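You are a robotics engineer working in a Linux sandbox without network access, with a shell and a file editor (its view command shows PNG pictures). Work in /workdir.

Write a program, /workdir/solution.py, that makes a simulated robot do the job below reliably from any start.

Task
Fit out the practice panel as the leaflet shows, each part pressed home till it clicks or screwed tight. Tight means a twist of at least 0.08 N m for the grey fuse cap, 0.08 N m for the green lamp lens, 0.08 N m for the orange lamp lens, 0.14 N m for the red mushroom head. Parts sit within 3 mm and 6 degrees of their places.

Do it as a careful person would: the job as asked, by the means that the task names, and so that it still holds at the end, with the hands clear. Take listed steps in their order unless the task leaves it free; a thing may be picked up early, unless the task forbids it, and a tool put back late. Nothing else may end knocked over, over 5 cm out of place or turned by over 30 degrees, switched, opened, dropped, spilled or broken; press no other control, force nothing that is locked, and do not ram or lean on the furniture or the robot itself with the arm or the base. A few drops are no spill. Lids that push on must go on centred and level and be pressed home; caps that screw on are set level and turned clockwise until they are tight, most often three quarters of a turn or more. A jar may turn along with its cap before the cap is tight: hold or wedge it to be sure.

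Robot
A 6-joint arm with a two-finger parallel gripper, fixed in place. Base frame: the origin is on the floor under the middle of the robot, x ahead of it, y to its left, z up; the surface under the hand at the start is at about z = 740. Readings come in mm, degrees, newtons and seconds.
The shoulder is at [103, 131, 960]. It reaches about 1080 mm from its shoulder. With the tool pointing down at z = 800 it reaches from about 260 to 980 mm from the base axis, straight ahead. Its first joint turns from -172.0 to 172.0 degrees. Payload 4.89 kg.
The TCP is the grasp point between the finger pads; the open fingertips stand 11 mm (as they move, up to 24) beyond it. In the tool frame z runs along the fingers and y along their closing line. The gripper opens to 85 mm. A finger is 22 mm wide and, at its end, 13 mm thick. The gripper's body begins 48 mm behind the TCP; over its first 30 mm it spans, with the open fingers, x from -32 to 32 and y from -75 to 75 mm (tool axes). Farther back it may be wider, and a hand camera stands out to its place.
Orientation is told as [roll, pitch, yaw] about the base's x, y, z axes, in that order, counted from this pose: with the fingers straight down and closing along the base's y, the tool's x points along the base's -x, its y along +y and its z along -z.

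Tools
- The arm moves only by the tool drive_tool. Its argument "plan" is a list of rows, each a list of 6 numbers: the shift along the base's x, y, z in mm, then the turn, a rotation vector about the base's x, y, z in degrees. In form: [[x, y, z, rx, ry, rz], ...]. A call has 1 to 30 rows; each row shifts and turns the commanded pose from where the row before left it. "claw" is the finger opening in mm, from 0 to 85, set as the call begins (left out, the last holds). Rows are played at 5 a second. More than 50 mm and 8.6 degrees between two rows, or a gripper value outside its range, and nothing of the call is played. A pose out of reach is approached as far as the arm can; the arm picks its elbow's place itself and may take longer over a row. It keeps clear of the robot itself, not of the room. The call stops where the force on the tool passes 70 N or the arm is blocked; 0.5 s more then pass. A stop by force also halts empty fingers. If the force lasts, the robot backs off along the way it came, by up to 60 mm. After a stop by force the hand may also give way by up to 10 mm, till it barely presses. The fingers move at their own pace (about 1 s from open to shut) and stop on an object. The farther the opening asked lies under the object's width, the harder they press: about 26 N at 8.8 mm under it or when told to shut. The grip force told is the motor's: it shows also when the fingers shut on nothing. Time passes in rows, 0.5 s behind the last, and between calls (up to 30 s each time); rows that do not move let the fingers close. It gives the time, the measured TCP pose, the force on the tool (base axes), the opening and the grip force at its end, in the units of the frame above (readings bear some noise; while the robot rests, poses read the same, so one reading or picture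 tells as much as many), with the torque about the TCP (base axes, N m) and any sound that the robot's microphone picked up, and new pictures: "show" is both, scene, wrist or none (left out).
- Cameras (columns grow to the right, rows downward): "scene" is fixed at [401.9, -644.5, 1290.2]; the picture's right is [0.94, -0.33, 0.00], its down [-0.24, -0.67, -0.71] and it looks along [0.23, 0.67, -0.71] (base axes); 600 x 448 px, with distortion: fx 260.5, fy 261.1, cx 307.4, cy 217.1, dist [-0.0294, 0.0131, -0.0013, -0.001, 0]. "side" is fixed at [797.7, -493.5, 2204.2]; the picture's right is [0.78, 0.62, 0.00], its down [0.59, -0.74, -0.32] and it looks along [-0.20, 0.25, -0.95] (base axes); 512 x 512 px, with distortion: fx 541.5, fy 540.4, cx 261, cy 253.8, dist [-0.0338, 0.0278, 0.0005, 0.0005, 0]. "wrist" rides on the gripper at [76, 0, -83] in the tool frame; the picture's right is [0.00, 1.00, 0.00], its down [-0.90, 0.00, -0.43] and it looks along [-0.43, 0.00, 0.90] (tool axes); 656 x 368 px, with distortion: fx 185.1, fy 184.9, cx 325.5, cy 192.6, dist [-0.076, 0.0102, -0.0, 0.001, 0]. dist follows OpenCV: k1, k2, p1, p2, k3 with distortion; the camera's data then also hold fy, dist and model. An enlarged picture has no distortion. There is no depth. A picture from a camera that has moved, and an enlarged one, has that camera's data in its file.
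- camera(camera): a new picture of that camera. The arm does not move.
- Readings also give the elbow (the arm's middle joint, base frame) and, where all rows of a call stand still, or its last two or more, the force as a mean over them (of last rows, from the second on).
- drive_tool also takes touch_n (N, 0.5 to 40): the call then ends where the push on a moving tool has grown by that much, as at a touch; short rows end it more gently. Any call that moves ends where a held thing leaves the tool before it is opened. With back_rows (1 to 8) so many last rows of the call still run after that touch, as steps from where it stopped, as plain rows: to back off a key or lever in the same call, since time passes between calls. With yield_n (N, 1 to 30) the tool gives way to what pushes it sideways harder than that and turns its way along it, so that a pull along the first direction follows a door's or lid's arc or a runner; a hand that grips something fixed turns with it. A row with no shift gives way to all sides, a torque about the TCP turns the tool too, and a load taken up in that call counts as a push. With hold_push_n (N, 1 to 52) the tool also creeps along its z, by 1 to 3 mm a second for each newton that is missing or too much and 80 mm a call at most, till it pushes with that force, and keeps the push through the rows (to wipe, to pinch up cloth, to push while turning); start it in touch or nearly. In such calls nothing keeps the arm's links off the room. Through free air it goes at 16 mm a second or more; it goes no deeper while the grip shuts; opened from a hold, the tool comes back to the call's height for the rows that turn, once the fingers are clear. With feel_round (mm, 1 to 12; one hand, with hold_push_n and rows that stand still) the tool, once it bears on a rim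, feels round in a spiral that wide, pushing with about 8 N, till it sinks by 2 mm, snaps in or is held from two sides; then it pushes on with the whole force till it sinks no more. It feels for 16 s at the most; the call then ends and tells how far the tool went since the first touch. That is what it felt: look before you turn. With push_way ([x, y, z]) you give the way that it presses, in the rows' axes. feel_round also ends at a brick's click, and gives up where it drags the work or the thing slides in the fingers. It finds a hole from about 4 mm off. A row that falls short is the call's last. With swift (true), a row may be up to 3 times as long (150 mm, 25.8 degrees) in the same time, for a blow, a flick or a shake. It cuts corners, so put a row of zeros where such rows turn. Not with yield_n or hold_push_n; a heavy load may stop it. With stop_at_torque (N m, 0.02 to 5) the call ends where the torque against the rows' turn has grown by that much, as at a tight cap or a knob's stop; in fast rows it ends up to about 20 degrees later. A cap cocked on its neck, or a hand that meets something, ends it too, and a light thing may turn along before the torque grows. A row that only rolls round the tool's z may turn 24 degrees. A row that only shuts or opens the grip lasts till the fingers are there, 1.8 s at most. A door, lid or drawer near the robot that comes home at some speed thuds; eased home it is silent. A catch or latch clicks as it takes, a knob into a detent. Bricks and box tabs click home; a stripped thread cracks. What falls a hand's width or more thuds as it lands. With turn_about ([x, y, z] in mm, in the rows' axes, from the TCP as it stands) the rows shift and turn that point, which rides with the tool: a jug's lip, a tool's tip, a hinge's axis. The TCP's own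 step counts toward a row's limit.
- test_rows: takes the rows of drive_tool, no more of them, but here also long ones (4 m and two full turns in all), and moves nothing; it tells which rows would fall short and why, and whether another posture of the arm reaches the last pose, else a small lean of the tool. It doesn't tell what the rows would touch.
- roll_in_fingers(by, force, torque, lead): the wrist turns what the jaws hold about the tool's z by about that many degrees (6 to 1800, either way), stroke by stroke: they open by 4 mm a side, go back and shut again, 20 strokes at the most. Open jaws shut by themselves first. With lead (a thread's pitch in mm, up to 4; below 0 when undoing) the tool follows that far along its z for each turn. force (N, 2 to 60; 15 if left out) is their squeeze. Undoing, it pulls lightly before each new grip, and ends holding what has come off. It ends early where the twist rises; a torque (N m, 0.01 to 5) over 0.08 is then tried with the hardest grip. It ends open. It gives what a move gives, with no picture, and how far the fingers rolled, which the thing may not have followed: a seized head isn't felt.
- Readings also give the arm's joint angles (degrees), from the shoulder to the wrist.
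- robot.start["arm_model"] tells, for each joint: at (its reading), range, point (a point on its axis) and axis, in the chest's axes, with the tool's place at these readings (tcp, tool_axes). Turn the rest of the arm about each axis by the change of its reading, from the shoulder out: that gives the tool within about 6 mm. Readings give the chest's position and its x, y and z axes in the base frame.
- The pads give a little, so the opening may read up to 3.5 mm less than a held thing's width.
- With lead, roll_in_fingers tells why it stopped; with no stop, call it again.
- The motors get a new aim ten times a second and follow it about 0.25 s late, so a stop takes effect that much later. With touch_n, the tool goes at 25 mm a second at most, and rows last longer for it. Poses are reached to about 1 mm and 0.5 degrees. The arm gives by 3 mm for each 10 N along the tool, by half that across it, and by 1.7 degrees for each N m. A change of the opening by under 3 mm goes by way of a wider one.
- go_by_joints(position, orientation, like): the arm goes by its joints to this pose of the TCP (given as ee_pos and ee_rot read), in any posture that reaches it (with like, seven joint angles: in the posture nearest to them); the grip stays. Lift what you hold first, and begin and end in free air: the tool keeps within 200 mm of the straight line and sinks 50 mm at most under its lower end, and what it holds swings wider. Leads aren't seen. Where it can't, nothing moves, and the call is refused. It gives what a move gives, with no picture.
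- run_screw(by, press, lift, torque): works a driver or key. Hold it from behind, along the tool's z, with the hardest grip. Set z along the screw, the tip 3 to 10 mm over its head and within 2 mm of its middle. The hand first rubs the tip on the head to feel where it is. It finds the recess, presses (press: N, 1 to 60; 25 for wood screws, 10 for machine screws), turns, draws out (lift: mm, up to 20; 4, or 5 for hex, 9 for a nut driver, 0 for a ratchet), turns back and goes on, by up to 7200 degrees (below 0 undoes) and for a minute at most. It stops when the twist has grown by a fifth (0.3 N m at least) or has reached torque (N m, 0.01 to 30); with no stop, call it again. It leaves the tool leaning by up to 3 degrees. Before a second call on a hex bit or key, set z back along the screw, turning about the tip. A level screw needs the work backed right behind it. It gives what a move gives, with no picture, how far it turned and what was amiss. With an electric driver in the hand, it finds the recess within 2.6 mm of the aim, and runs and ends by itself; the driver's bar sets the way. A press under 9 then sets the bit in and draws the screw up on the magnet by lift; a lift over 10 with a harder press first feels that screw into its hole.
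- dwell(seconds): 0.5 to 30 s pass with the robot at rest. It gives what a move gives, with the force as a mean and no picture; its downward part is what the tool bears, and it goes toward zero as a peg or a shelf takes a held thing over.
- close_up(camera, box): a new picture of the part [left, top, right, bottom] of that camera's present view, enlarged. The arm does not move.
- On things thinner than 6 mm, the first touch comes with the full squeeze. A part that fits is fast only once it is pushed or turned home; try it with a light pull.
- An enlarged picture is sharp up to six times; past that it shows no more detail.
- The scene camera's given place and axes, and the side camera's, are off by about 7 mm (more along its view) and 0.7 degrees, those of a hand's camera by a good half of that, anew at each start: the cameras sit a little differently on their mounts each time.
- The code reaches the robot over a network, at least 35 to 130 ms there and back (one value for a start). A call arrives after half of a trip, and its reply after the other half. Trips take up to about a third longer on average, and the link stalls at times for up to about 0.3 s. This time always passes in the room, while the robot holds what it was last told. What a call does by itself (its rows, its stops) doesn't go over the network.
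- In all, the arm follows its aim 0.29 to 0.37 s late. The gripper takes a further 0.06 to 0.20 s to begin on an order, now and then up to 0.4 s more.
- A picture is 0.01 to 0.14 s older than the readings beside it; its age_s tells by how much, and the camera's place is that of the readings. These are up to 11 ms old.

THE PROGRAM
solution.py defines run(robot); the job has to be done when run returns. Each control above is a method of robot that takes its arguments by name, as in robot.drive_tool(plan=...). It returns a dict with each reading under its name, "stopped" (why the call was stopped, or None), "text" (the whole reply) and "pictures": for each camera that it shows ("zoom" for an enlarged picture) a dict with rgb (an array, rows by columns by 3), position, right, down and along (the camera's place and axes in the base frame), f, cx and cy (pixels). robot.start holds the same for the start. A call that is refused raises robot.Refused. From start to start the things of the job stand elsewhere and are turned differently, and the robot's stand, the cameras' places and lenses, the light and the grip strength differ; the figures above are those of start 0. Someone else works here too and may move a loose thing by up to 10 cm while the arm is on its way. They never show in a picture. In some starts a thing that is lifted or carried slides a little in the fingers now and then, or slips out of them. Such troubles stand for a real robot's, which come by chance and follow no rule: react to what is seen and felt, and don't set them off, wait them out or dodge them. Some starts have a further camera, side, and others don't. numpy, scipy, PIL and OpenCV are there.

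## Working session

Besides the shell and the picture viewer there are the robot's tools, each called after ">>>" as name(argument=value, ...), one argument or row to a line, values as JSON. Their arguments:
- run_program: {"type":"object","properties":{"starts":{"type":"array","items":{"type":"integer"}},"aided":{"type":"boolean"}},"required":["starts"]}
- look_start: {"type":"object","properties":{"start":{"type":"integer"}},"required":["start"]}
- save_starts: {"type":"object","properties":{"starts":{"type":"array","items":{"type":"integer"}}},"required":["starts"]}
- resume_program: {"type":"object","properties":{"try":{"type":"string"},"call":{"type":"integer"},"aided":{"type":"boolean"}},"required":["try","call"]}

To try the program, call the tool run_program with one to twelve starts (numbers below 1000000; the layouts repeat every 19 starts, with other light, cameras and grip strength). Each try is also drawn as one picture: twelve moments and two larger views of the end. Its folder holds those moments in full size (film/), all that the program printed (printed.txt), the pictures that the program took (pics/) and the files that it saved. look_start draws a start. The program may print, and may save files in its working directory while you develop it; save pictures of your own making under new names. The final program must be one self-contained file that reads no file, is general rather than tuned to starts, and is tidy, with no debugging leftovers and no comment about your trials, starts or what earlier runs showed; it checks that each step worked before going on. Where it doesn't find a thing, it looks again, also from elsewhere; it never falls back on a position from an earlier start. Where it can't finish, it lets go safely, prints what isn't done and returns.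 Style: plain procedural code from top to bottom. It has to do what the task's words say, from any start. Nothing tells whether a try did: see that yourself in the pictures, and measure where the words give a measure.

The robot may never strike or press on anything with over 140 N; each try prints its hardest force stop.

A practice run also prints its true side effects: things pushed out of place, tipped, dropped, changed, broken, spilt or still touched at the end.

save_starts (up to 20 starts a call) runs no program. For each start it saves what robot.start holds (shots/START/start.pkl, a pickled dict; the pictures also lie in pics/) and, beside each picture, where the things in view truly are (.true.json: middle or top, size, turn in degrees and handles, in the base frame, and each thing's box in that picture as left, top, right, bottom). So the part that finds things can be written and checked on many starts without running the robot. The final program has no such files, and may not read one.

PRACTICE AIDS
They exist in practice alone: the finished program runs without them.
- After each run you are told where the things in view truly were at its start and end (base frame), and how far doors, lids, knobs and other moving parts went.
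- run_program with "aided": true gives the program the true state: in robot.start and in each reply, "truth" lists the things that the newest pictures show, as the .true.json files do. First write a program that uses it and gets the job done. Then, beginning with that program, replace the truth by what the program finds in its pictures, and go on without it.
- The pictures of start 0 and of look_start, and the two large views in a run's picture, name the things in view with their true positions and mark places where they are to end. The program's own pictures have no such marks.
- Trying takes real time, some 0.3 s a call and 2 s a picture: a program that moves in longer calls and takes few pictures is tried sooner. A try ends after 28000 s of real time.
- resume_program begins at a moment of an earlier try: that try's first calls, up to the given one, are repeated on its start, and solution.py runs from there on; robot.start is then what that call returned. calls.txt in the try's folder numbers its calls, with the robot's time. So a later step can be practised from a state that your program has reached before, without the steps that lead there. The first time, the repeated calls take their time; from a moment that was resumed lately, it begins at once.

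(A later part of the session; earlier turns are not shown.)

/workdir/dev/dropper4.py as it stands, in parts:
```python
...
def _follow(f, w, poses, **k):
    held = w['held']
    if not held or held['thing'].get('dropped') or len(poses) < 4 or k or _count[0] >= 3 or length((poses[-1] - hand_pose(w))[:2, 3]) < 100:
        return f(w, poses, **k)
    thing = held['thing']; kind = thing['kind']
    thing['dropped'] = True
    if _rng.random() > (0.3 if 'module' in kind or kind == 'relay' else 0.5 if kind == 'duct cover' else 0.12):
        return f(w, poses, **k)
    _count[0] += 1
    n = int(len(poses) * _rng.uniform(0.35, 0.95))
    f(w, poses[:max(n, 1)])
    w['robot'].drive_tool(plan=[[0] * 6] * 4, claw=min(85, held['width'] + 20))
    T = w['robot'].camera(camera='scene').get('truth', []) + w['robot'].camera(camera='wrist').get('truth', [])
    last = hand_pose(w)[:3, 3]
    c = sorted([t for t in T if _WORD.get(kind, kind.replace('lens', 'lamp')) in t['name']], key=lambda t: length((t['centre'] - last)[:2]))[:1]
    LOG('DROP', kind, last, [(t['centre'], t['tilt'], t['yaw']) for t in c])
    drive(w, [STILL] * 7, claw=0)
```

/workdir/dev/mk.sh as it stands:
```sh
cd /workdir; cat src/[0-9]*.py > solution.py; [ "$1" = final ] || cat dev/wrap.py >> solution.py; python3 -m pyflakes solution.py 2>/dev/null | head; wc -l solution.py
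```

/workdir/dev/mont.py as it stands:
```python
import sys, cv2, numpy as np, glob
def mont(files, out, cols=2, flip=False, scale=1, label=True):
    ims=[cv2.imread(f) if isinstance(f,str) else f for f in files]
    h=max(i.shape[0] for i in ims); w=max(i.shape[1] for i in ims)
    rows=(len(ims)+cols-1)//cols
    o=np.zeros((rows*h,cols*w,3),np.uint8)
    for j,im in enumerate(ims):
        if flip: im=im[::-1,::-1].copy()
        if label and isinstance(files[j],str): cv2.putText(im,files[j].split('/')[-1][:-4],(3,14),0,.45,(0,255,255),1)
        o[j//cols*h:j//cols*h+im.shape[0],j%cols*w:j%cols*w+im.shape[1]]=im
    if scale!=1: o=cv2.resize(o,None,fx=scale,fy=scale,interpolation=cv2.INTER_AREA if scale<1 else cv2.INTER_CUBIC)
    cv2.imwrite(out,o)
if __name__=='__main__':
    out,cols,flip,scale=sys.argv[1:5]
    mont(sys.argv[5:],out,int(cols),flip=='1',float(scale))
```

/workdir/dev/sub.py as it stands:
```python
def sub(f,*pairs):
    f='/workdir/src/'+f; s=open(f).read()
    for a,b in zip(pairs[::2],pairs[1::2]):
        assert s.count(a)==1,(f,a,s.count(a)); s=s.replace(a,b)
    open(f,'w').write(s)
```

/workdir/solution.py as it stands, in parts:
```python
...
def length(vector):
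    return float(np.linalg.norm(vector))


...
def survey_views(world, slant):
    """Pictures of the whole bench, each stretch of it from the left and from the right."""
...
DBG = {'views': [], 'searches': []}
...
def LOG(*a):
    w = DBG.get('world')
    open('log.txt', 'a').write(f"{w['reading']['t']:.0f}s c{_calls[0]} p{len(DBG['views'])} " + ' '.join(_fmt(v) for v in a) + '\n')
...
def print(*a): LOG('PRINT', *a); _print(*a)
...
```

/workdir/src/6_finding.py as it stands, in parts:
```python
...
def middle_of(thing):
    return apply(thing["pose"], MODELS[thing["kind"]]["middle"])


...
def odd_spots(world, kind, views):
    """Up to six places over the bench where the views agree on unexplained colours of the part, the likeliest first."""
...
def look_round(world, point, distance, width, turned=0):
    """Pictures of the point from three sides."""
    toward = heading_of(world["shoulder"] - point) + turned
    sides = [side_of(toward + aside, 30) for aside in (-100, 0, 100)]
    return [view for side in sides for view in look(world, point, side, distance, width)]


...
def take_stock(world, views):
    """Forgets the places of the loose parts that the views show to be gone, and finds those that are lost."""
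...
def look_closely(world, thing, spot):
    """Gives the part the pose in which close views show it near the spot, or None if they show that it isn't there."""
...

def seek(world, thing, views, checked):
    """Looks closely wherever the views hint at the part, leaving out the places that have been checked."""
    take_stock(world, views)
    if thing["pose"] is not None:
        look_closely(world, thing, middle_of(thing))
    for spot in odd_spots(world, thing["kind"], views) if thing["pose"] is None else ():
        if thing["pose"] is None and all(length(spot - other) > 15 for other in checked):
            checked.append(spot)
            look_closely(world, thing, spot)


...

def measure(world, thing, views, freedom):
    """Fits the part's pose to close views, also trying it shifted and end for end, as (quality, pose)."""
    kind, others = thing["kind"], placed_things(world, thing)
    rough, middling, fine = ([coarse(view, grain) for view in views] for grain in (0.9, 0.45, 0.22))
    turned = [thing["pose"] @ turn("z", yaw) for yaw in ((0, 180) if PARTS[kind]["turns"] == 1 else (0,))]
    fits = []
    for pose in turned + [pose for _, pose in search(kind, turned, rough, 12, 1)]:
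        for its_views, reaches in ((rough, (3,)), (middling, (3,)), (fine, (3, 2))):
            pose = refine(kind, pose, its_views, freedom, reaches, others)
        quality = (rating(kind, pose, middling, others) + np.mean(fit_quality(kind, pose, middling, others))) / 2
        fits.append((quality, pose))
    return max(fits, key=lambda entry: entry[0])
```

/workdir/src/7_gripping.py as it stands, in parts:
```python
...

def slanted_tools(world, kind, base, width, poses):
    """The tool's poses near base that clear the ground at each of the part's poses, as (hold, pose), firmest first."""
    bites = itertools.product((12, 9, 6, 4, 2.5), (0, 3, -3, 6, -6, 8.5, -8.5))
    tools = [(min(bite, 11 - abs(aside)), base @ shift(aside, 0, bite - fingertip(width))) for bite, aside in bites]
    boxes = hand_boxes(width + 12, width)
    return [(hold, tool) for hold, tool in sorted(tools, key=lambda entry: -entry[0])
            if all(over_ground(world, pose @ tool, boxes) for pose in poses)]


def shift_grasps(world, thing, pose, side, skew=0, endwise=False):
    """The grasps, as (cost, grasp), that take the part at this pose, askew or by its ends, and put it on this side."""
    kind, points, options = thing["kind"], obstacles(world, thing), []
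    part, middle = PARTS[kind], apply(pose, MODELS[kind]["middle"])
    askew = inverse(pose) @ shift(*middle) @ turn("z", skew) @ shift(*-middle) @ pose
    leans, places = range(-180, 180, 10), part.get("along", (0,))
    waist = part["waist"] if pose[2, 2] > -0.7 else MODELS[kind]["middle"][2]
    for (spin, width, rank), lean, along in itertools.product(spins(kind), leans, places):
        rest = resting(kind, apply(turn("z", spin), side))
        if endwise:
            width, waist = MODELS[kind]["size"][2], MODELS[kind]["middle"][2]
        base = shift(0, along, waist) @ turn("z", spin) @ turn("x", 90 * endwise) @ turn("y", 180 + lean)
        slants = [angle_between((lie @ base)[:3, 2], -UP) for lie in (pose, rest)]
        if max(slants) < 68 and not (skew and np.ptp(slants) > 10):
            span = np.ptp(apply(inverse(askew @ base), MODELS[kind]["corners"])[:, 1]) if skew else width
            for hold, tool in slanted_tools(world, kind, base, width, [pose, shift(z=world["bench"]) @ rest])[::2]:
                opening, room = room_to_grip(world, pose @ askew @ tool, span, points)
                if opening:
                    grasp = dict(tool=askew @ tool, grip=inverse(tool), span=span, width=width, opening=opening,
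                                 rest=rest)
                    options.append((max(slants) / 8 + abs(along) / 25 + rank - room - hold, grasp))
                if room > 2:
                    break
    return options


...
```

```bash
cd /workdir; python3 - <<'EOF'
import sys,re; sys.path.insert(0,'dev')
from sub import sub
s=open('src/6_finding.py').read()
a=s.index('def seek(world'); b=s.index('def measure(world')
s=s[:a]+'''def seek(world, thing, views):
    """Looks for the part in the views and checks a find from close by; gives their odd spots if it isn't found."""
    take_stock(world, views)
    if thing["pose"] is not None:
        look_closely(world, thing, middle_of(thing))
    return odd_spots(world, thing["kind"], views) if thing["pose"] is None else []


def search_for(world, thing):
    """Looks for a part round where it was last seen, then all over the bench, then closely at each odd spot."""
    while thing["pose"] is None and thing["searches"]:
        again, spots = thing["searches"] % 2, []
        if thing["last_seen"] is not None:
            below = np.r_[thing["last_seen"][:2], world["bench"] + 20]
            spots += seek(world, thing, look_round(world, below, 340, 480, 50 * again))
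        if thing["pose"] is None:
            spots += seek(world, thing, survey_views(world, 14 + 24 * again))
        for i, spot in enumerate(spots):
            if thing["pose"] is None and all(length(spot - other) > 15 for other in spots[:i]):
                look_closely(world, thing, spot)
        if thing["pose"] is None:
            thing["searches"] -= 1


'''+s[b:]
open('src/6_finding.py','w').write(s)
EOF
awk 'length>120{print FILENAME": "FNR": "length}' src/*.py
sed -i 's/_count\[0\] >= 3/_count[0] >= 2/; s/_rng.uniform(0.35, 0.95)/_rng.uniform(0.6, 0.98)/' dev/dropper4.py
sed -i "s/if _rng.random() > (0.3 if 'module' in kind or kind == 'relay' else 0.5 if kind == 'duct cover' else 0.12):/if _rng.random() > (0.7 if kind in ('processor module', 'duct cover') else 0.1 if 'module' in kind else 0.25 if kind == 'relay' else 0.15):/" dev/dropper4.py
sh dev/mk.sh; cat dev/dropper4.py >> solution.py; python3 -c "import ast;ast.parse(open('solution.py').read())"
```

```text
1849 solution.py
```

>>> run_program(
  starts=[2,6,10,13],
  aided=true,
)

```text
start 2: the program ran to its end; ended at 1472 s after 527 calls; force stops 0; side effects: none; picture: runs/031_start2/film.png
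truly, at the start (base frame, mm): white fuse middle [778.0, -5.0, 759.0], turned 16.0 degrees; white fuse middle [806.0, -339.0, 759.0], turned 123.0 degrees; black power module middle [564.0, 431.0, 769.0], turned -68.0 degrees; white processor module middle [910.0, 408.0, 769.0], turned 166.0 degrees; blue input module middle [546.0, 539.0, 772.0], turned -68.0 degrees; red output module middle [643.0, 421.0, 772.0], turned 155.0 degrees; green terminal block middle [814.0, -387.0, 752.0], turned 62.0 degrees; orange terminal block middle [479.0, -96.0, 752.0], turned 160.0 degrees; clear relay middle [607.0, -183.0, 750.0], turned 68.0 degrees; clear relay middle [489.0, -365.0, 760.0], turned -140.0 degrees; clear relay middle [611.0, -424.0, 760.0], turned -13.0 degrees; grey fuse cap middle [714.0, -360.0, 754.0], turned 30.0 degrees; grey fuse cap middle [548.0, -154.0, 754.0], turned -19.0 degrees; green lamp lens middle [488.0, -159.0, 751.0], turned 72.0 degrees; orange lamp lens middle [484.0, 11.0, 751.0], turned -88.0 degrees; red mushroom head middle [494.0, -236.0, 754.0], turned 122.0 degrees
truly, at the end (base frame, mm): white fuse middle [548.0, 225.0, 789.0], turned 167.0 degrees; black power module middle [628.0, 295.0, 799.0], turned -90.0 degrees; white processor module middle [628.0, 245.0, 799.0], turned -91.0 degrees; blue input module middle [628.0, 195.0, 802.0], turned -90.0 degrees; red output module middle [628.0, 145.0, 802.0], turned -90.0 degrees; green terminal block middle [620.0, 195.0, 838.0], turned -90.0 degrees; orange terminal block middle [620.0, 145.0, 838.0], turned 90.0 degrees; clear relay middle [633.0, -20.0, 806.0], turned -90.0 degrees; clear relay middle [633.0, 80.0, 806.0], turned -90.0 degrees; clear relay middle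 [633.0, 30.0, 806.0], turned -90.0 degrees; grey fuse cap middle [548.0, 225.0, 799.0], turned 171.0 degrees; grey fuse cap middle [548.0, 290.0, 799.0], turned 117.0 degrees; green lamp lens middle [548.0, 145.0, 790.0], turned 156.0 degrees; orange lamp lens middle [548.0, 75.0, 790.0], turned -6.0 degrees; red mushroom head middle [548.0, -15.0, 804.0], turned -125.0 degrees; grey duct lid middle [696.0, 45.0, 796.0], turned -90.0 degrees
processor module: it slipped out of the fingers
orange terminal block: it slipped out of the fingers
All parts are fitted.
real 2519 cpu 184 pics 92

start 6: the program ran to its end; ended at 2059 s after 724 calls; force stops 0; side effects: none; picture: runs/031_start6/film.png
truly, at the start (base frame, mm): white fuse middle [585.0, -194.0, 765.0], turned -69.0 degrees; white fuse middle [415.0, -137.0, 759.0], turned 165.0 degrees; black power module middle [371.0, 237.0, 769.0], turned 36.0 degrees; white processor module middle [481.0, 638.0, 769.0], turned -143.0 degrees; blue input module middle [627.0, 404.0, 772.0], turned 83.0 degrees; red output module middle [441.0, 527.0, 772.0], turned 51.0 degrees; green terminal block middle [760.0, -114.0, 752.0], turned -133.0 degrees; orange terminal block middle [496.0, -336.0, 752.0], turned -151.0 degrees; clear relay middle [666.0, 32.0, 760.0], turned 36.0 degrees; clear relay middle [717.0, 59.0, 760.0], turned 64.0 degrees; clear relay middle [667.0, -30.0, 760.0], turned 76.0 degrees; grey fuse cap middle [424.0, -407.0, 754.0], turned -66.0 degrees; grey fuse cap middle [602.0, -404.0, 754.0], turned 31.0 degrees; green lamp lens middle [460.0, -200.0, 751.0], turned 4.0 degrees; orange lamp lens middle [383.0, -242.0, 751.0], turned -60.0 degrees; red mushroom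 head middle [741.0, -330.0, 754.0], turned 20.0 degrees
truly, at the end (base frame, mm): white fuse middle [448.0, 225.0, 789.0], turned -24.0 degrees; white fuse middle [448.0, 290.0, 789.0], turned -135.0 degrees; black power module middle [528.0, 295.0, 799.0], turned -90.0 degrees; white processor module middle [528.0, 245.0, 799.0], turned -90.0 degrees; blue input module middle [528.0, 195.0, 802.0], turned -90.0 degrees; red output module middle [528.0, 145.0, 802.0], turned -90.0 degrees; green terminal block middle [520.0, 195.0, 838.0], turned -90.0 degrees; orange terminal block middle [520.0, 145.0, 838.0], turned -89.0 degrees; clear relay middle [534.0, 80.0, 806.0], turned -90.0 degrees; clear relay middle [533.0, -20.0, 806.0], turned 90.0 degrees; clear relay middle [534.0, 30.0, 806.0], turned 90.0 degrees; grey fuse cap middle [448.0, 290.0, 799.0], turned 103.0 degrees; grey fuse cap middle [448.0, 225.0, 799.0], turned 175.0 degrees; green lamp lens middle [448.0, 145.0, 790.0], turned 103.0 degrees; orange lamp lens middle [448.0, 75.0, 790.0], turned 79.0 degrees; red mushroom head middle [448.0, -15.0, 804.0], turned 113.0 degrees
relay: it isn't where it was seen
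relay: it slipped out of the fingers
relay: the hand can't get hold of it
duct cover: it slipped out of the fingers
All parts are fitted.
real 3749 cpu 484 pics 208

start 10: the program ran to its end; ended at 2054 s after 750 calls; force stops 0; side effects: none; picture: runs/031_start10/film.png
truly, at the start (base frame, mm): white fuse middle [786.0, -72.0, 759.0], turned 91.0 degrees; white fuse middle [487.0, -117.0, 759.0], turned -97.0 degrees; black power module middle [734.0, 325.0, 769.0], turned -98.0 degrees; white processor module middle [759.0, 112.0, 769.0], turned -149.0 degrees; blue input module middle [488.0, 516.0, 772.0], turned 30.0 degrees; red output module middle [697.0, 412.0, 772.0], turned 50.0 degrees; green terminal block middle [805.0, -156.0, 752.0], turned -21.0 degrees; orange terminal block middle [761.0, -264.0, 752.0], turned -1.0 degrees; clear relay middle [499.0, -161.0, 760.0], turned 155.0 degrees; clear relay middle [553.0, -371.0, 760.0], turned 18.0 degrees; clear relay middle [774.0, 24.0, 760.0], turned -55.0 degrees; grey fuse cap middle [696.0, -4.0, 754.0], turned -17.0 degrees; grey fuse cap middle [426.0, -163.0, 754.0], turned 10.0 degrees; green lamp lens middle [891.0, -240.0, 751.0], turned 47.0 degrees; orange lamp lens middle [648.0, -331.0, 751.0], turned 87.0 degrees; red mushroom head middle [440.0, -107.0, 754.0], turned 78.0 degrees
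truly, at the end (base frame, mm): white fuse middle [498.0, 225.0, 789.0], turned 121.0 degrees; white fuse middle [498.0, 290.0, 789.0], turned -53.0 degrees; black power module middle [578.0, 295.0, 799.0], turned -90.0 degrees; white processor module middle [578.0, 245.0, 799.0], turned -90.0 degrees; blue input module middle [578.0, 195.0, 802.0], turned -90.0 degrees; red output module middle [578.0, 145.0, 802.0], turned -90.0 degrees; green terminal block middle [570.0, 195.0, 838.0], turned 90.0 degrees; orange terminal block middle [570.0, 145.0, 838.0], turned 90.0 degrees; clear relay middle [583.0, 30.0, 806.0], turned 90.0 degrees; clear relay middle [583.0, -20.0, 806.0], turned -90.0 degrees; clear relay middle [583.0, 80.0, 806.0], turned -90.0 degrees; grey fuse cap middle [498.0, 290.0, 799.0], turned 104.0 degrees; grey fuse cap middle [498.0, 225.0, 799.0], turned 166.0 degrees; green lamp lens middle [498.0, 145.0, 790.0], turned 131.0 degrees; orange lamp lens middle [498.0, 75.0, 790.0], turned -133.0 degrees; red mushroom head middle [498.0, -15.0, 804.0], turned -140.0 degrees
processor module: it slipped out of the fingers
processor module: it slipped out of the fingers
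input module: it slipped out of the fingers
orange terminal block: it slipped out of the fingers
duct cover: it slipped out of the fingers
duct cover: the hand can't get hold of it
duct cover: the hand can't get hold of it
duct cover: it is nowhere to be seen
Not done: duct cover
real 3568 cpu 342 pics 196

start 13: the program ran to its end; ended at 1543 s after 563 calls; force stops 0; side effects: none; picture: runs/031_start13/film.png
truly, at the start (base frame, mm): white fuse middle [483.0, -595.0, 759.0], turned -137.0 degrees; white fuse middle [751.0, -250.0, 759.0], turned -120.0 degrees; black power module middle [500.0, 311.0, 769.0], turned 57.0 degrees; white processor module middle [800.0, -178.0, 769.0], turned 2.0 degrees; blue input module middle [770.0, 230.0, 772.0], turned -175.0 degrees; red output module middle [716.0, 143.0, 772.0], turned 165.0 degrees; green terminal block middle [568.0, -568.0, 752.0], turned 165.0 degrees; orange terminal block middle [824.0, -431.0, 752.0], turned 105.0 degrees; clear relay middle [730.0, -191.0, 760.0], turned 156.0 degrees; clear relay middle [744.0, -140.0, 760.0], turned 140.0 degrees; clear relay middle [701.0, -530.0, 766.0], turned -25.0 degrees; grey fuse cap middle [749.0, -353.0, 754.0], turned 59.0 degrees; grey fuse cap middle [551.0, -432.0, 754.0], turned 111.0 degrees; green lamp lens middle [819.0, -337.0, 751.0], turned -66.0 degrees; orange lamp lens middle [599.0, -518.0, 751.0], turned 12.0 degrees; red mushroom head middle [490.0, -391.0, 754.0], turned -64.0 degrees
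truly, at the end (base frame, mm): white fuse middle [548.0, -25.0, 789.0], turned -92.0 degrees; white fuse middle [548.0, 40.0, 789.0], turned -121.0 degrees; black power module middle [628.0, 45.0, 799.0], turned -90.0 degrees; white processor module middle [628.0, -5.0, 799.0], turned -90.0 degrees; blue input module middle [628.0, -55.0, 802.0], turned -90.0 degrees; red output module middle [628.0, -105.0, 802.0], turned -90.0 degrees; green terminal block middle [620.0, -55.0, 838.0], turned 90.0 degrees; orange terminal block middle [620.0, -105.0, 838.0], turned 90.0 degrees; clear relay middle [633.0, -220.0, 806.0], turned 90.0 degrees; clear relay middle [633.0, -270.0, 806.0], turned -90.0 degrees; clear relay middle [633.0, -170.0, 806.0], turned -90.0 degrees; grey fuse cap middle [548.0, 40.0, 799.0], turned -164.0 degrees; grey fuse cap middle [548.0, -25.0, 799.0], turned -127.0 degrees; green lamp lens middle [548.0, -105.0, 790.0], turned 20.0 degrees; orange lamp lens middle [548.0, -175.0, 790.0], turned 96.0 degrees; red mushroom head middle [548.0, -265.0, 804.0], turned 39.0 degrees
processor module: it slipped out of the fingers
green terminal block: it slipped out of the fingers
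All parts are fitted.
real 2677 cpu 236 pics 98
```

```bash
cd /workdir; for s in 2 6 10 13; do echo "== $s"; grep -nE "DROP|PRINT|search|shift|left the tool" runs/031_start$s/log.txt | cut -c1-230 | head -40; done
```

```text
== 2
11:179s c72 p29 shift processor module [910.12 407.54 768.75] [0.00 0.00 1.00] 56 56 63.00 40.00
14:209s c82 p30 DROP processor module [800.10 96.40 907.40] [[[809.00 103.00 769.00] 0 -72.00]]
16:215s c83 p30 PRINT processor module: it slipped out of the fingers
17:224s c89 p33 search 3 [[processor module [[809.40 103.02 768.75] [0.00 0.00 1.00]]]] 2.67
50:420s c177 p45 DROP orange terminal block [585.20 82.20 886.60] [[[579.00 57.00 778.00] 90 108.00]]
52:425s c178 p45 PRINT orange terminal block: it slipped out of the fingers
53:432s c184 p48 search 3 [[orange terminal block [[579.10 57.65 778.60] [0.00 -1.00 0.00]]]] 1.61
54:451s c190 p51 shift orange terminal block [578.93 57.32 778.60] [0.00 -1.00 0.00] 24.60 24.60 36.60 0.00
61:498s c205 p53 shift orange terminal block [524.27 449.42 748.60] [-0.00 -1.00 0.00] 19.60 19.60 31.60 30.00
90:644s c275 p61 shift relay [607.22 -182.92 750.60] [0.00 -1.00 0.00] 28 28 35.00 30.00
201:1472s c521 p92 PRINT All parts are fitted.
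== 6
47:383s c162 p39 PRINT relay: it isn't where it was seen
48:391s c168 p42 search 3 [[relay [[658.85 115.31 760.82] [0.00 0.00 1.00]]]] 4.07
66:491s c214 p50 DROP relay [542.10 -17.20 892.70] [[[541.00 25.00 837.00] 90 -51.00]]
68:496s c215 p50 PRINT relay: it slipped out of the fingers
69:504s c221 p53 search 3 [[relay None]] 6.53
70:574s c257 p71 search 18 [[relay None]] 14.80
71:734s c307 p96 PRINT relay: the hand can't get hold of it
72:763s c313 p99 search 3 [[relay None]] 3.16
73:829s c349 p117 search 18 [[relay None]] 20.41
74:1059s c415 p150 search 3 [[relay None]] 0.37
75:1123s c451 p168 search 18 [[relay None]] 6.44
76:1152s c457 p171 shift relay [540.36 24.47 837.37] [0.04 1.00 -0.00] 28 28 40.00 50.20
93:1264s c500 p176 DROP duct cover [630.30 102.60 901.50] []
95:1269s c501 p176 PRINT duct cover: it slipped out of the fingers
96:1276s c507 p179 search 3 [[duct cover [[747.22 150.26 745.07] [0.00 0.00 1.00]]]] 2.73
188:2059s c718 p208 PRINT All parts are fitted.
== 10
14:198s c82 p30 DROP processor module [623.20 210.00 888.00] [[[727.00 111.00 755.00] 90 -133.00]]
16:203s c83 p30 PRINT processor module: it slipped out of the fingers
17:211s c89 p33 search 3 [[processor module [[726.99 110.29 755.40] [0.00 1.00 0.00]]]] 3.45
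18:222s c95 p36 shift processor module [727.12 110.21 755.40] [0.00 1.00 0.00] 56 56 68.00 50.00
28:272s c119 p39   ! drive_tool stopped in row 5: the held thing left the tool; the commanded pose is now the measured one None [778.90 299.40 865.80] [0.30 0.20 -0.10] 0.00
29:274s c119 p39 PRINT processor module: it slipped out of the fingers
30:285s c125 p42 search 3 [[processor module [[828.05 299.86 768.40] [-1.00 0.00 0.00]]]] 2.33
31:298s c131 p45 shift processor module [828.24 300.00 768.40] [1.00 0.00 0.00] 30 30 42.00 0.00
38:337s c146 p47 shift processor module [776.36 301.68 768.40] [1.00 -0.00 0.00] 30 30 42.00 50.00
55:428s c188 p52   ! drive_tool stopped in row 5: the held thing left the tool; the commanded pose is now the measured one None [488.70 514.70 866.50] [-0.30 0.90 -1.00] 0.00
56:430s c188 p52 PRINT input module: it slipped out of the fingers
57:437s c194 p55 search 3 [[input module [[472.65 502.82 772.40] [0.00 0.00 1.00]]]] 2.59
83:587s c264 p65   ! drive_tool stopped in row 8: the held thing left the tool; the commanded pose is now the measured one None [679.50 -84.80 870.40] [-0.70 2.10 2.00] 0.10
84:590s c264 p65 PRINT orange terminal block: it slipped out of the fingers
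86:597s c270 p68 search 3 [[orange terminal block [[737.59 -211.07 752.70] [0.00 0.00 1.00]]]] 1.21
120:789s c358 p80 DROP duct cover [652.80 107.40 897.80] []
122:794s c359 p80 PRINT duct cover: it slipped out of the fingers
123:801s c365 p83 search 3 [[duct cover None]] 0.32
127:869s c402 p101 search 18 [[duct cover None]] 2.70
128:897s c409 p104 search 3 [[duct cover None]] 0.45
129:983s c446 p122 search 18 [[duct cover [[644.90 275.45 775.15] [0.00 0.00 1.00]]]] 6.08
130:1014s c453 p125 PRINT duct cover: the hand can't get hold of it
131:1048s c459 p128 search 3 [[duct cover None]] 0.26
132:1131s c496 p146 search 18 [[duct cover [[645.00 274.80 775.15] [0.00 0.00 1.00]]]] 7.56
133:1163s c503 p149 PRINT duct cover: the hand can't get hold of it
134:1208s c509 p152 search 3 [[duct cover None]] 0.34
137:1291s c546 p170 search 18 [[duct cover [[644.97 274.93 775.15] [0.00 0.00 1.00]]]] 8.39
138:1322s c553 p173 PRINT duct cover: it is nowhere to be seen
224:2054s c744 p196 PRINT Not done: duct cover
== 13
13:199s c80 p30 DROP processor module [684.90 -61.10 883.70] [[[800.00 129.00 755.00] 90 -86.00]]
15:204s c81 p30 PRINT processor module: it slipped out of the fingers
16:211s c87 p33 search 3 [[processor module [[799.96 127.52 755.15] [0.00 -1.00 0.00]]]] 2.03
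17:228s c93 p36 shift processor module [799.98 128.78 755.02] [-0.00 1.00 0.02] 56 56 63.00 11.18
24:294s c110 p38 shift processor module [525.10 200.26 755.15] [0.00 1.00 0.00] 56 56 68.00 30.00
55:469s c189 p47 DROP green terminal block [601.70 -225.80 881.90] [[[568.00 -228.00 785.00] 90 95.00]]
57:474s c190 p47 PRINT green terminal block: it slipped out of the fingers
58:481s c196 p50 search 3 [[green terminal block [[567.50 -228.24 785.15] [-1.00 0.00 0.00]]]] 1.16
59:494s c202 p53 shift green terminal block [567.87 -228.46 785.15] [-1.00 0.00 0.00] 17 17 24.00 0.00
66:541s c217 p55 shift green terminal block [699.81 199.71 755.15] [-1.00 0.00 0.00] 17 17 29.00 50.00
87:645s c268 p61 shift relay [730.33 -191.65 760.65] [0.00 0.00 1.00] 28 28 35.00 10.00
94:683s c283 p63 shift relay [743.33 -140.08 760.65] [0.00 0.00 1.00] 28 28 35.00 20.00
217:1543s c557 p98 PRINT All parts are fitted.
```

View /workdir/runs/031_start10/film.png

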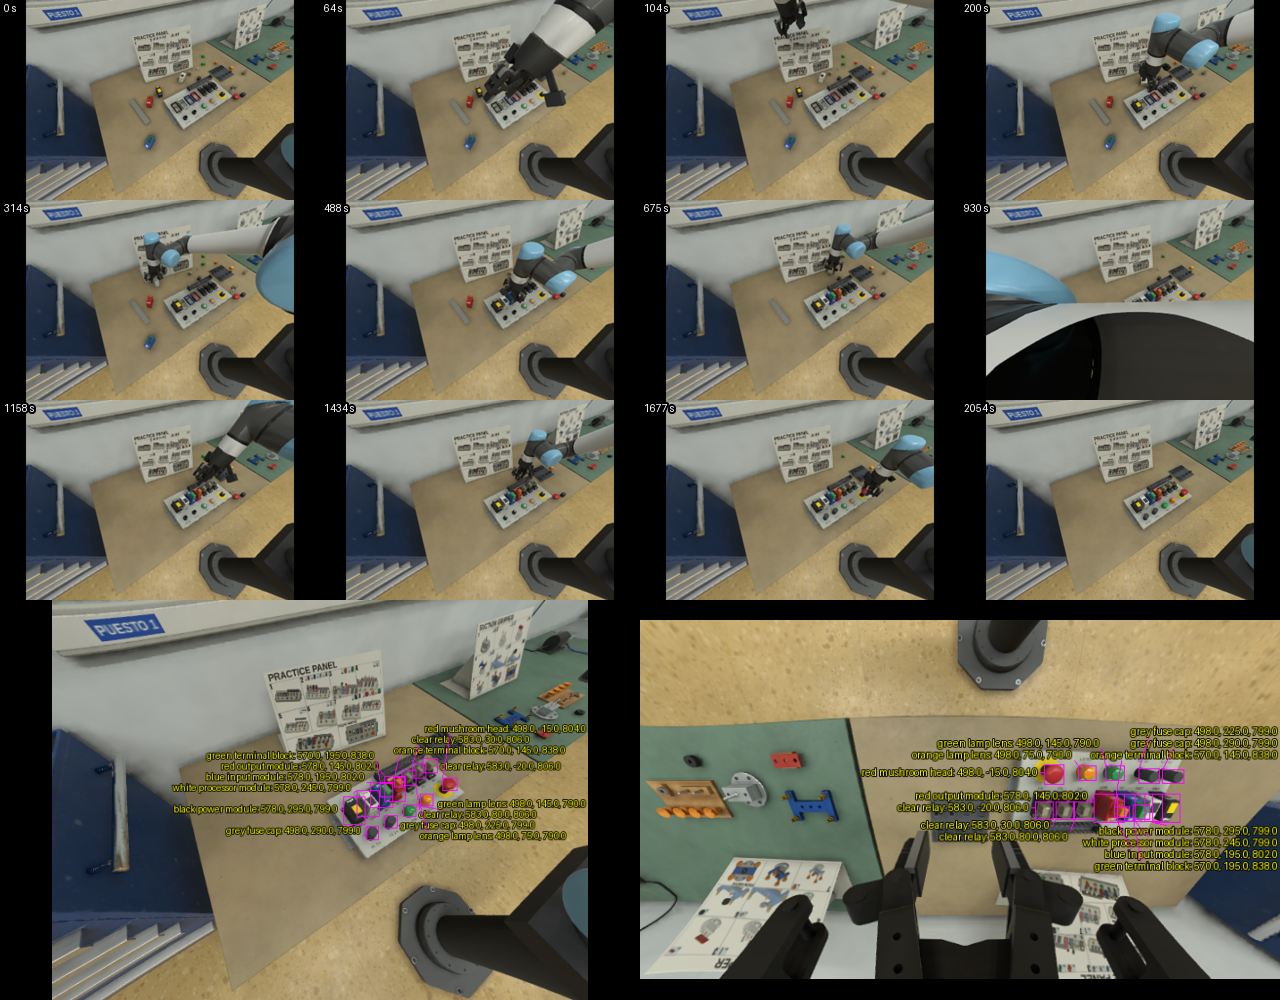

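```bash
cd /workdir; python3 - <<'EOF'
import glob,sys
sys.path.insert(0,'dev')
from mont import mont
P=lambda r:sorted(glob.glob(f'/workdir/runs/{r}/pics/*zoom.png'),key=lambda p:int(p.split('/')[-1].split('_')[0]))
a=P('031_start10'); b=P('031_start6')
mont([a[80],a[81],a[82],a[122],a[123],a[124],b[50],b[52]],'/tmp/a.png',2)
EOF
```

```text
(no output)
```

View /tmp/a.png

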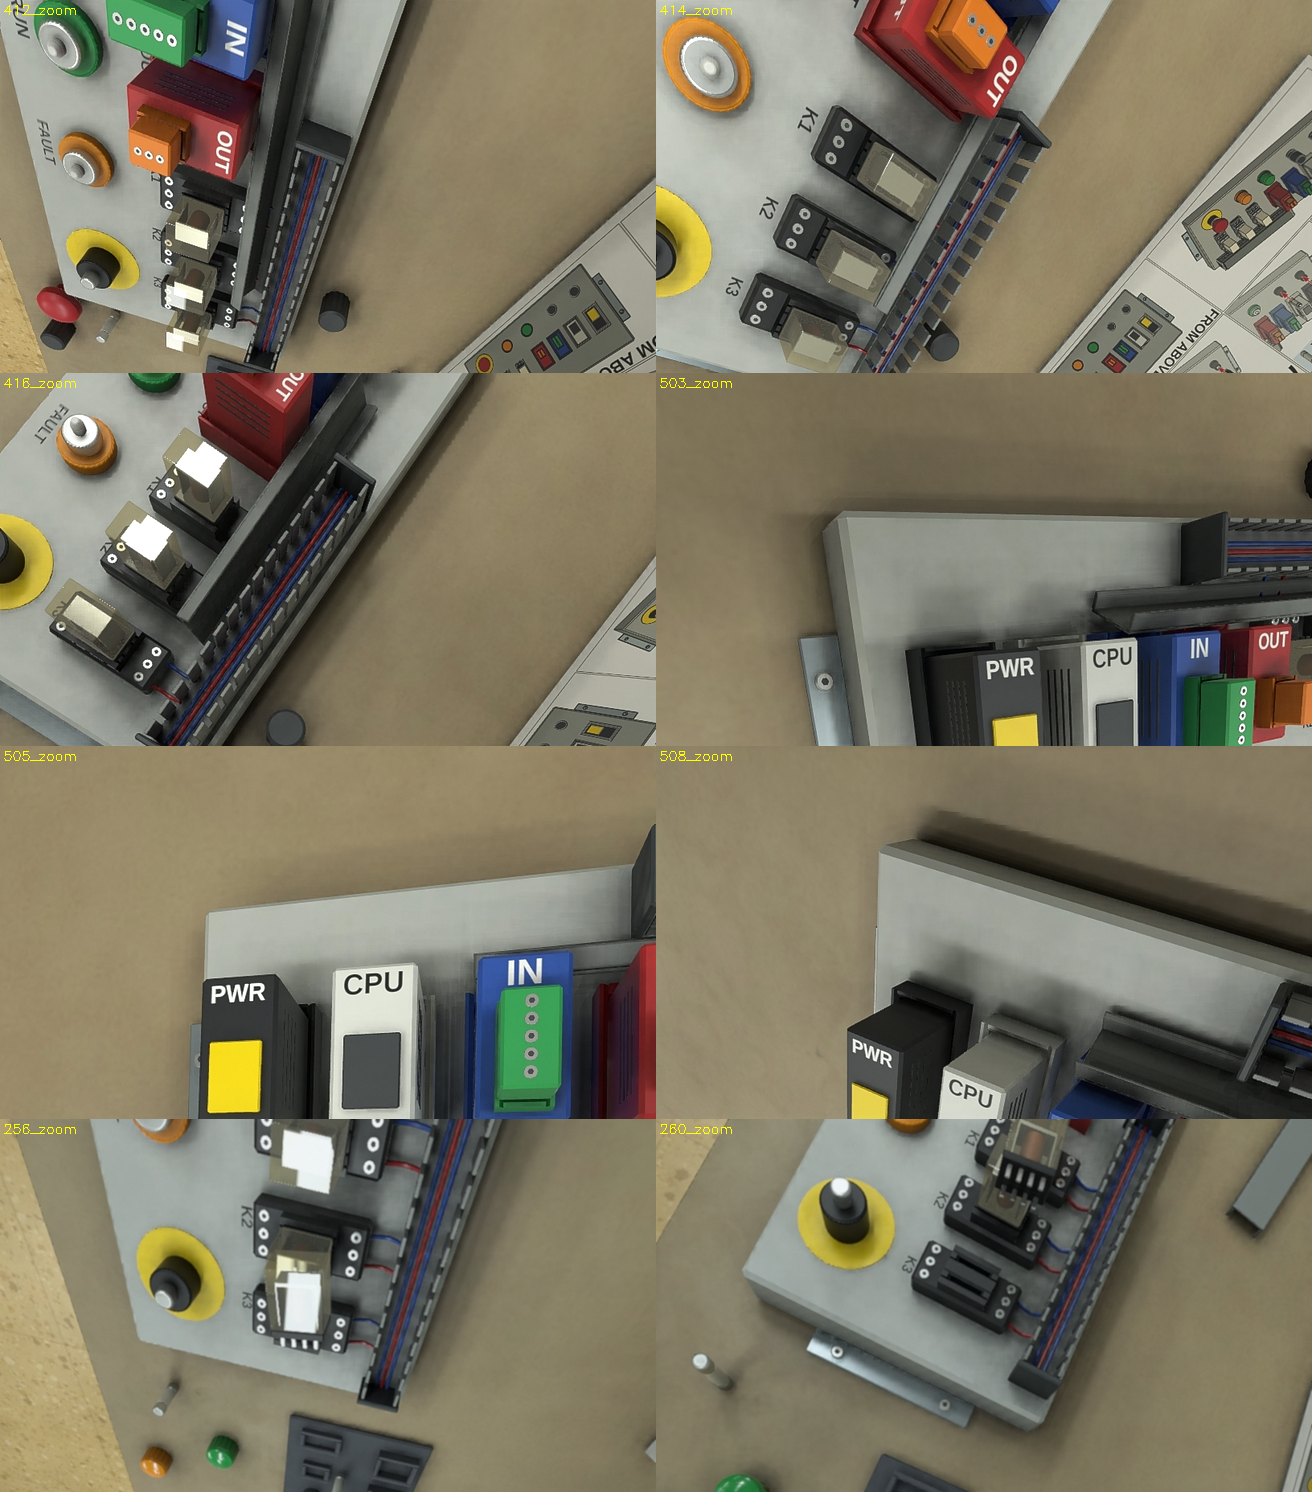

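```bash
cd /workdir; sh dev/mk.sh final; cat src/1_geometry.py; python3 - <<'EOF'
import ast,builtins,re
src=open('solution.py').read(); t=ast.parse(src)
top=set()
for n in t.body:
    if isinstance(n,ast.FunctionDef): top.add(n.name)
    elif isinstance(n,ast.Assign):
        for x in ast.walk(n):
            if isinstance(x,ast.Name) and isinstance(x.ctx,ast.Store): top.add(x.id)
    elif isinstance(n,(ast.Import,ast.ImportFrom)):
        for a in n.names: top.add((a.asname or a.name).split('.')[0])
loads={x.id for x in ast.walk(t) if isinstance(x,ast.Name) and isinstance(x.ctx,ast.Load)}
print('unused top',top-loads)
for f in t.body:
    if isinstance(f,ast.FunctionDef):
        st={x.id for x in ast.walk(f) if isinstance(x,ast.Name) and isinstance(x.ctx,ast.Store)}|{x.arg for x in ast.walk(f) if isinstance(x,ast.arg)}|{x.name for x in ast.walk(f) if isinstance(x,(ast.FunctionDef,ast.ExceptHandler)) and x is not f and x.name}
        ld={x.id for x in ast.walk(f) if isinstance(x,ast.Name) and isinstance(x.ctx,ast.Load)}
        if ld-st-top-set(dir(builtins)): print('undefined',f.name,ld-st-top-set(dir(builtins)))
        if st-ld-{'_'}: print('unused local',f.name,st-ld-{'_'})
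        if st&top: print('shadows',f.name,st&top)
print(max(len(l) for l in src.splitlines()), re.findall(r'open\(|truth|DBG|LOG|pickle',src))
EOF
```

```text
1772 solution.py
"""Fits out the practice panel as its leaflet shows.

The wrist camera finds the panel, is calibrated on it, and surveys the bench by matching solid
models of the parts to its pictures. Each part is then measured from close by, picked up, checked
in the hand, and pressed or screwed home. A part that lies on its side or out of reach is first
stood on a free spot. Lengths are in mm, angles in degrees, forces in N; poses are 4 x 4 matrices.
"""
import itertools
import math
import re

import cv2
import numpy as np
from scipy.optimize import least_squares
from scipy.spatial import ConvexHull
from scipy.spatial.transform import Rotation


# ---------------------------------------------------------------- poses

UP = np.array([0.0, 0.0, 1.0])
STILL = [0.0] * 6


def shift(x=0.0, y=0.0, z=0.0):
    pose = np.eye(4)
    pose[:3, 3] = x, y, z
    return pose


def turn(axis, degrees):
    i, j = {"x": (1, 2), "y": (2, 0), "z": (0, 1)}[axis]
    c, s = math.cos(math.radians(degrees)), math.sin(math.radians(degrees))
    pose = np.eye(4)
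    pose[[i, i, j, j], [i, j, i, j]] = c, -s, s, c
    return pose


def frame(position, x_axis, z_axis):
    """The pose with this z axis whose x axis is as near as can be to the given one."""
    z = unit(z_axis)
    x = unit(x_axis - z * (z @ x_axis))
    pose = shift(*position)
    pose[:3, :3] = np.c_[x, np.cross(z, x), z]
    return pose


def nudge(change):
    pose = shift(*change[:3])
    pose[:3, :3] = Rotation.from_rotvec(change[3:6], degrees=True).as_matrix()
    return pose


def moved(pose, change):
    """The pose shifted along, and turned in place about, the axes that it is given in."""
    result = nudge(np.r_[0, 0, 0, change[3:6]]) @ pose
    result[:3, 3] = pose[:3, 3] + change[:3]
    return result


def difference(start, end):
    rotation = Rotation.from_matrix(end[:3, :3] @ start[:3, :3].T)
    return np.r_[end[:3, 3] - start[:3, 3], rotation.as_rotvec(degrees=True)]


def inverse(pose):
    return np.linalg.inv(pose)


def apply(pose, points):
    return np.asarray(points, float) @ pose[:3, :3].T + pose[:3, 3]


def length(vector):
    return float(np.linalg.norm(vector))


def unit(vectors):
    return vectors / np.linalg.norm(vectors, axis=-1, keepdims=True)


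def angle_between(a, b):
    return math.degrees(math.acos(np.clip(unit(a) @ unit(b), -1, 1)))


unused top {'run'}
shadows build_model {'shape'}
shadows agreement {'kind'}
shadows search {'kind'}
shadows trace {'kind'}
shadows refine {'kind'}
shadows fit_quality {'kind'}
shadows laden_boxes {'kind'}
shadows photograph {'shape'}
shadows close_look {'kind'}
shadows add_thing {'kind'}
shadows resting {'kind'}
shadows headings {'kind'}
shadows spots_for {'kind'}
shadows rating {'kind'}
shadows sunk_into {'kind'}
shadows refuted {'kind'}
shadows views_of {'kind'}
shadows lying_near {'kind'}
shadows match_at {'kind'}
shadows every_way_up {'kind'}
shadows match_leaning {'kind'}
shadows odd_spots {'kind'}
shadows find_parts {'kind'}
shadows look_closely {'kind'}
shadows measure {'kind'}
shadows spins {'kind'}
shadows best_seat {'kind'}
shadows plan_direct {'kind'}
unused local slanted_tools {'kind'}
shadows slanted_tools {'kind'}
shadows shift_grasps {'kind'}
shadows pick_up {'kind'}
shadows centred {'kind'}
shadows best_fit {'kind'}
shadows check_grip {'kind'}
shadows sits_right {'kind'}
shadows find_at_seat {'kind'}
shadows locate_parts {'kind'}
shadows nearest_part {'kind'}
shadows get_clear {'kind'}
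shadows do_step {'kind'}
shadows run {'kind'}
120 []
```

```bash
cd /workdir; sed -i 's/def slanted_tools(world, kind, base, width, poses)/def slanted_tools(world, base, width, poses)/; s/slanted_tools(world, kind, base, width, \[pose/slanted_tools(world, base, width, [pose/' src/7_gripping.py; grep -n slanted_tools src/*.py; sh dev/mk.sh final; cp solution.py dev/final_a.py; md5sum solution.py; python3 -c "import solution" && rm -rf __pycache__
```

```text
src/7_gripping.py:98:def slanted_tools(world, base, width, poses):
src/7_gripping.py:122:            for hold, tool in slanted_tools(world, base, width, [pose, shift(z=world["bench"]) @ rest])[::2]:
1772 solution.py
de72d3ee03d18924afe65d921eb37dd0  solution.py
```

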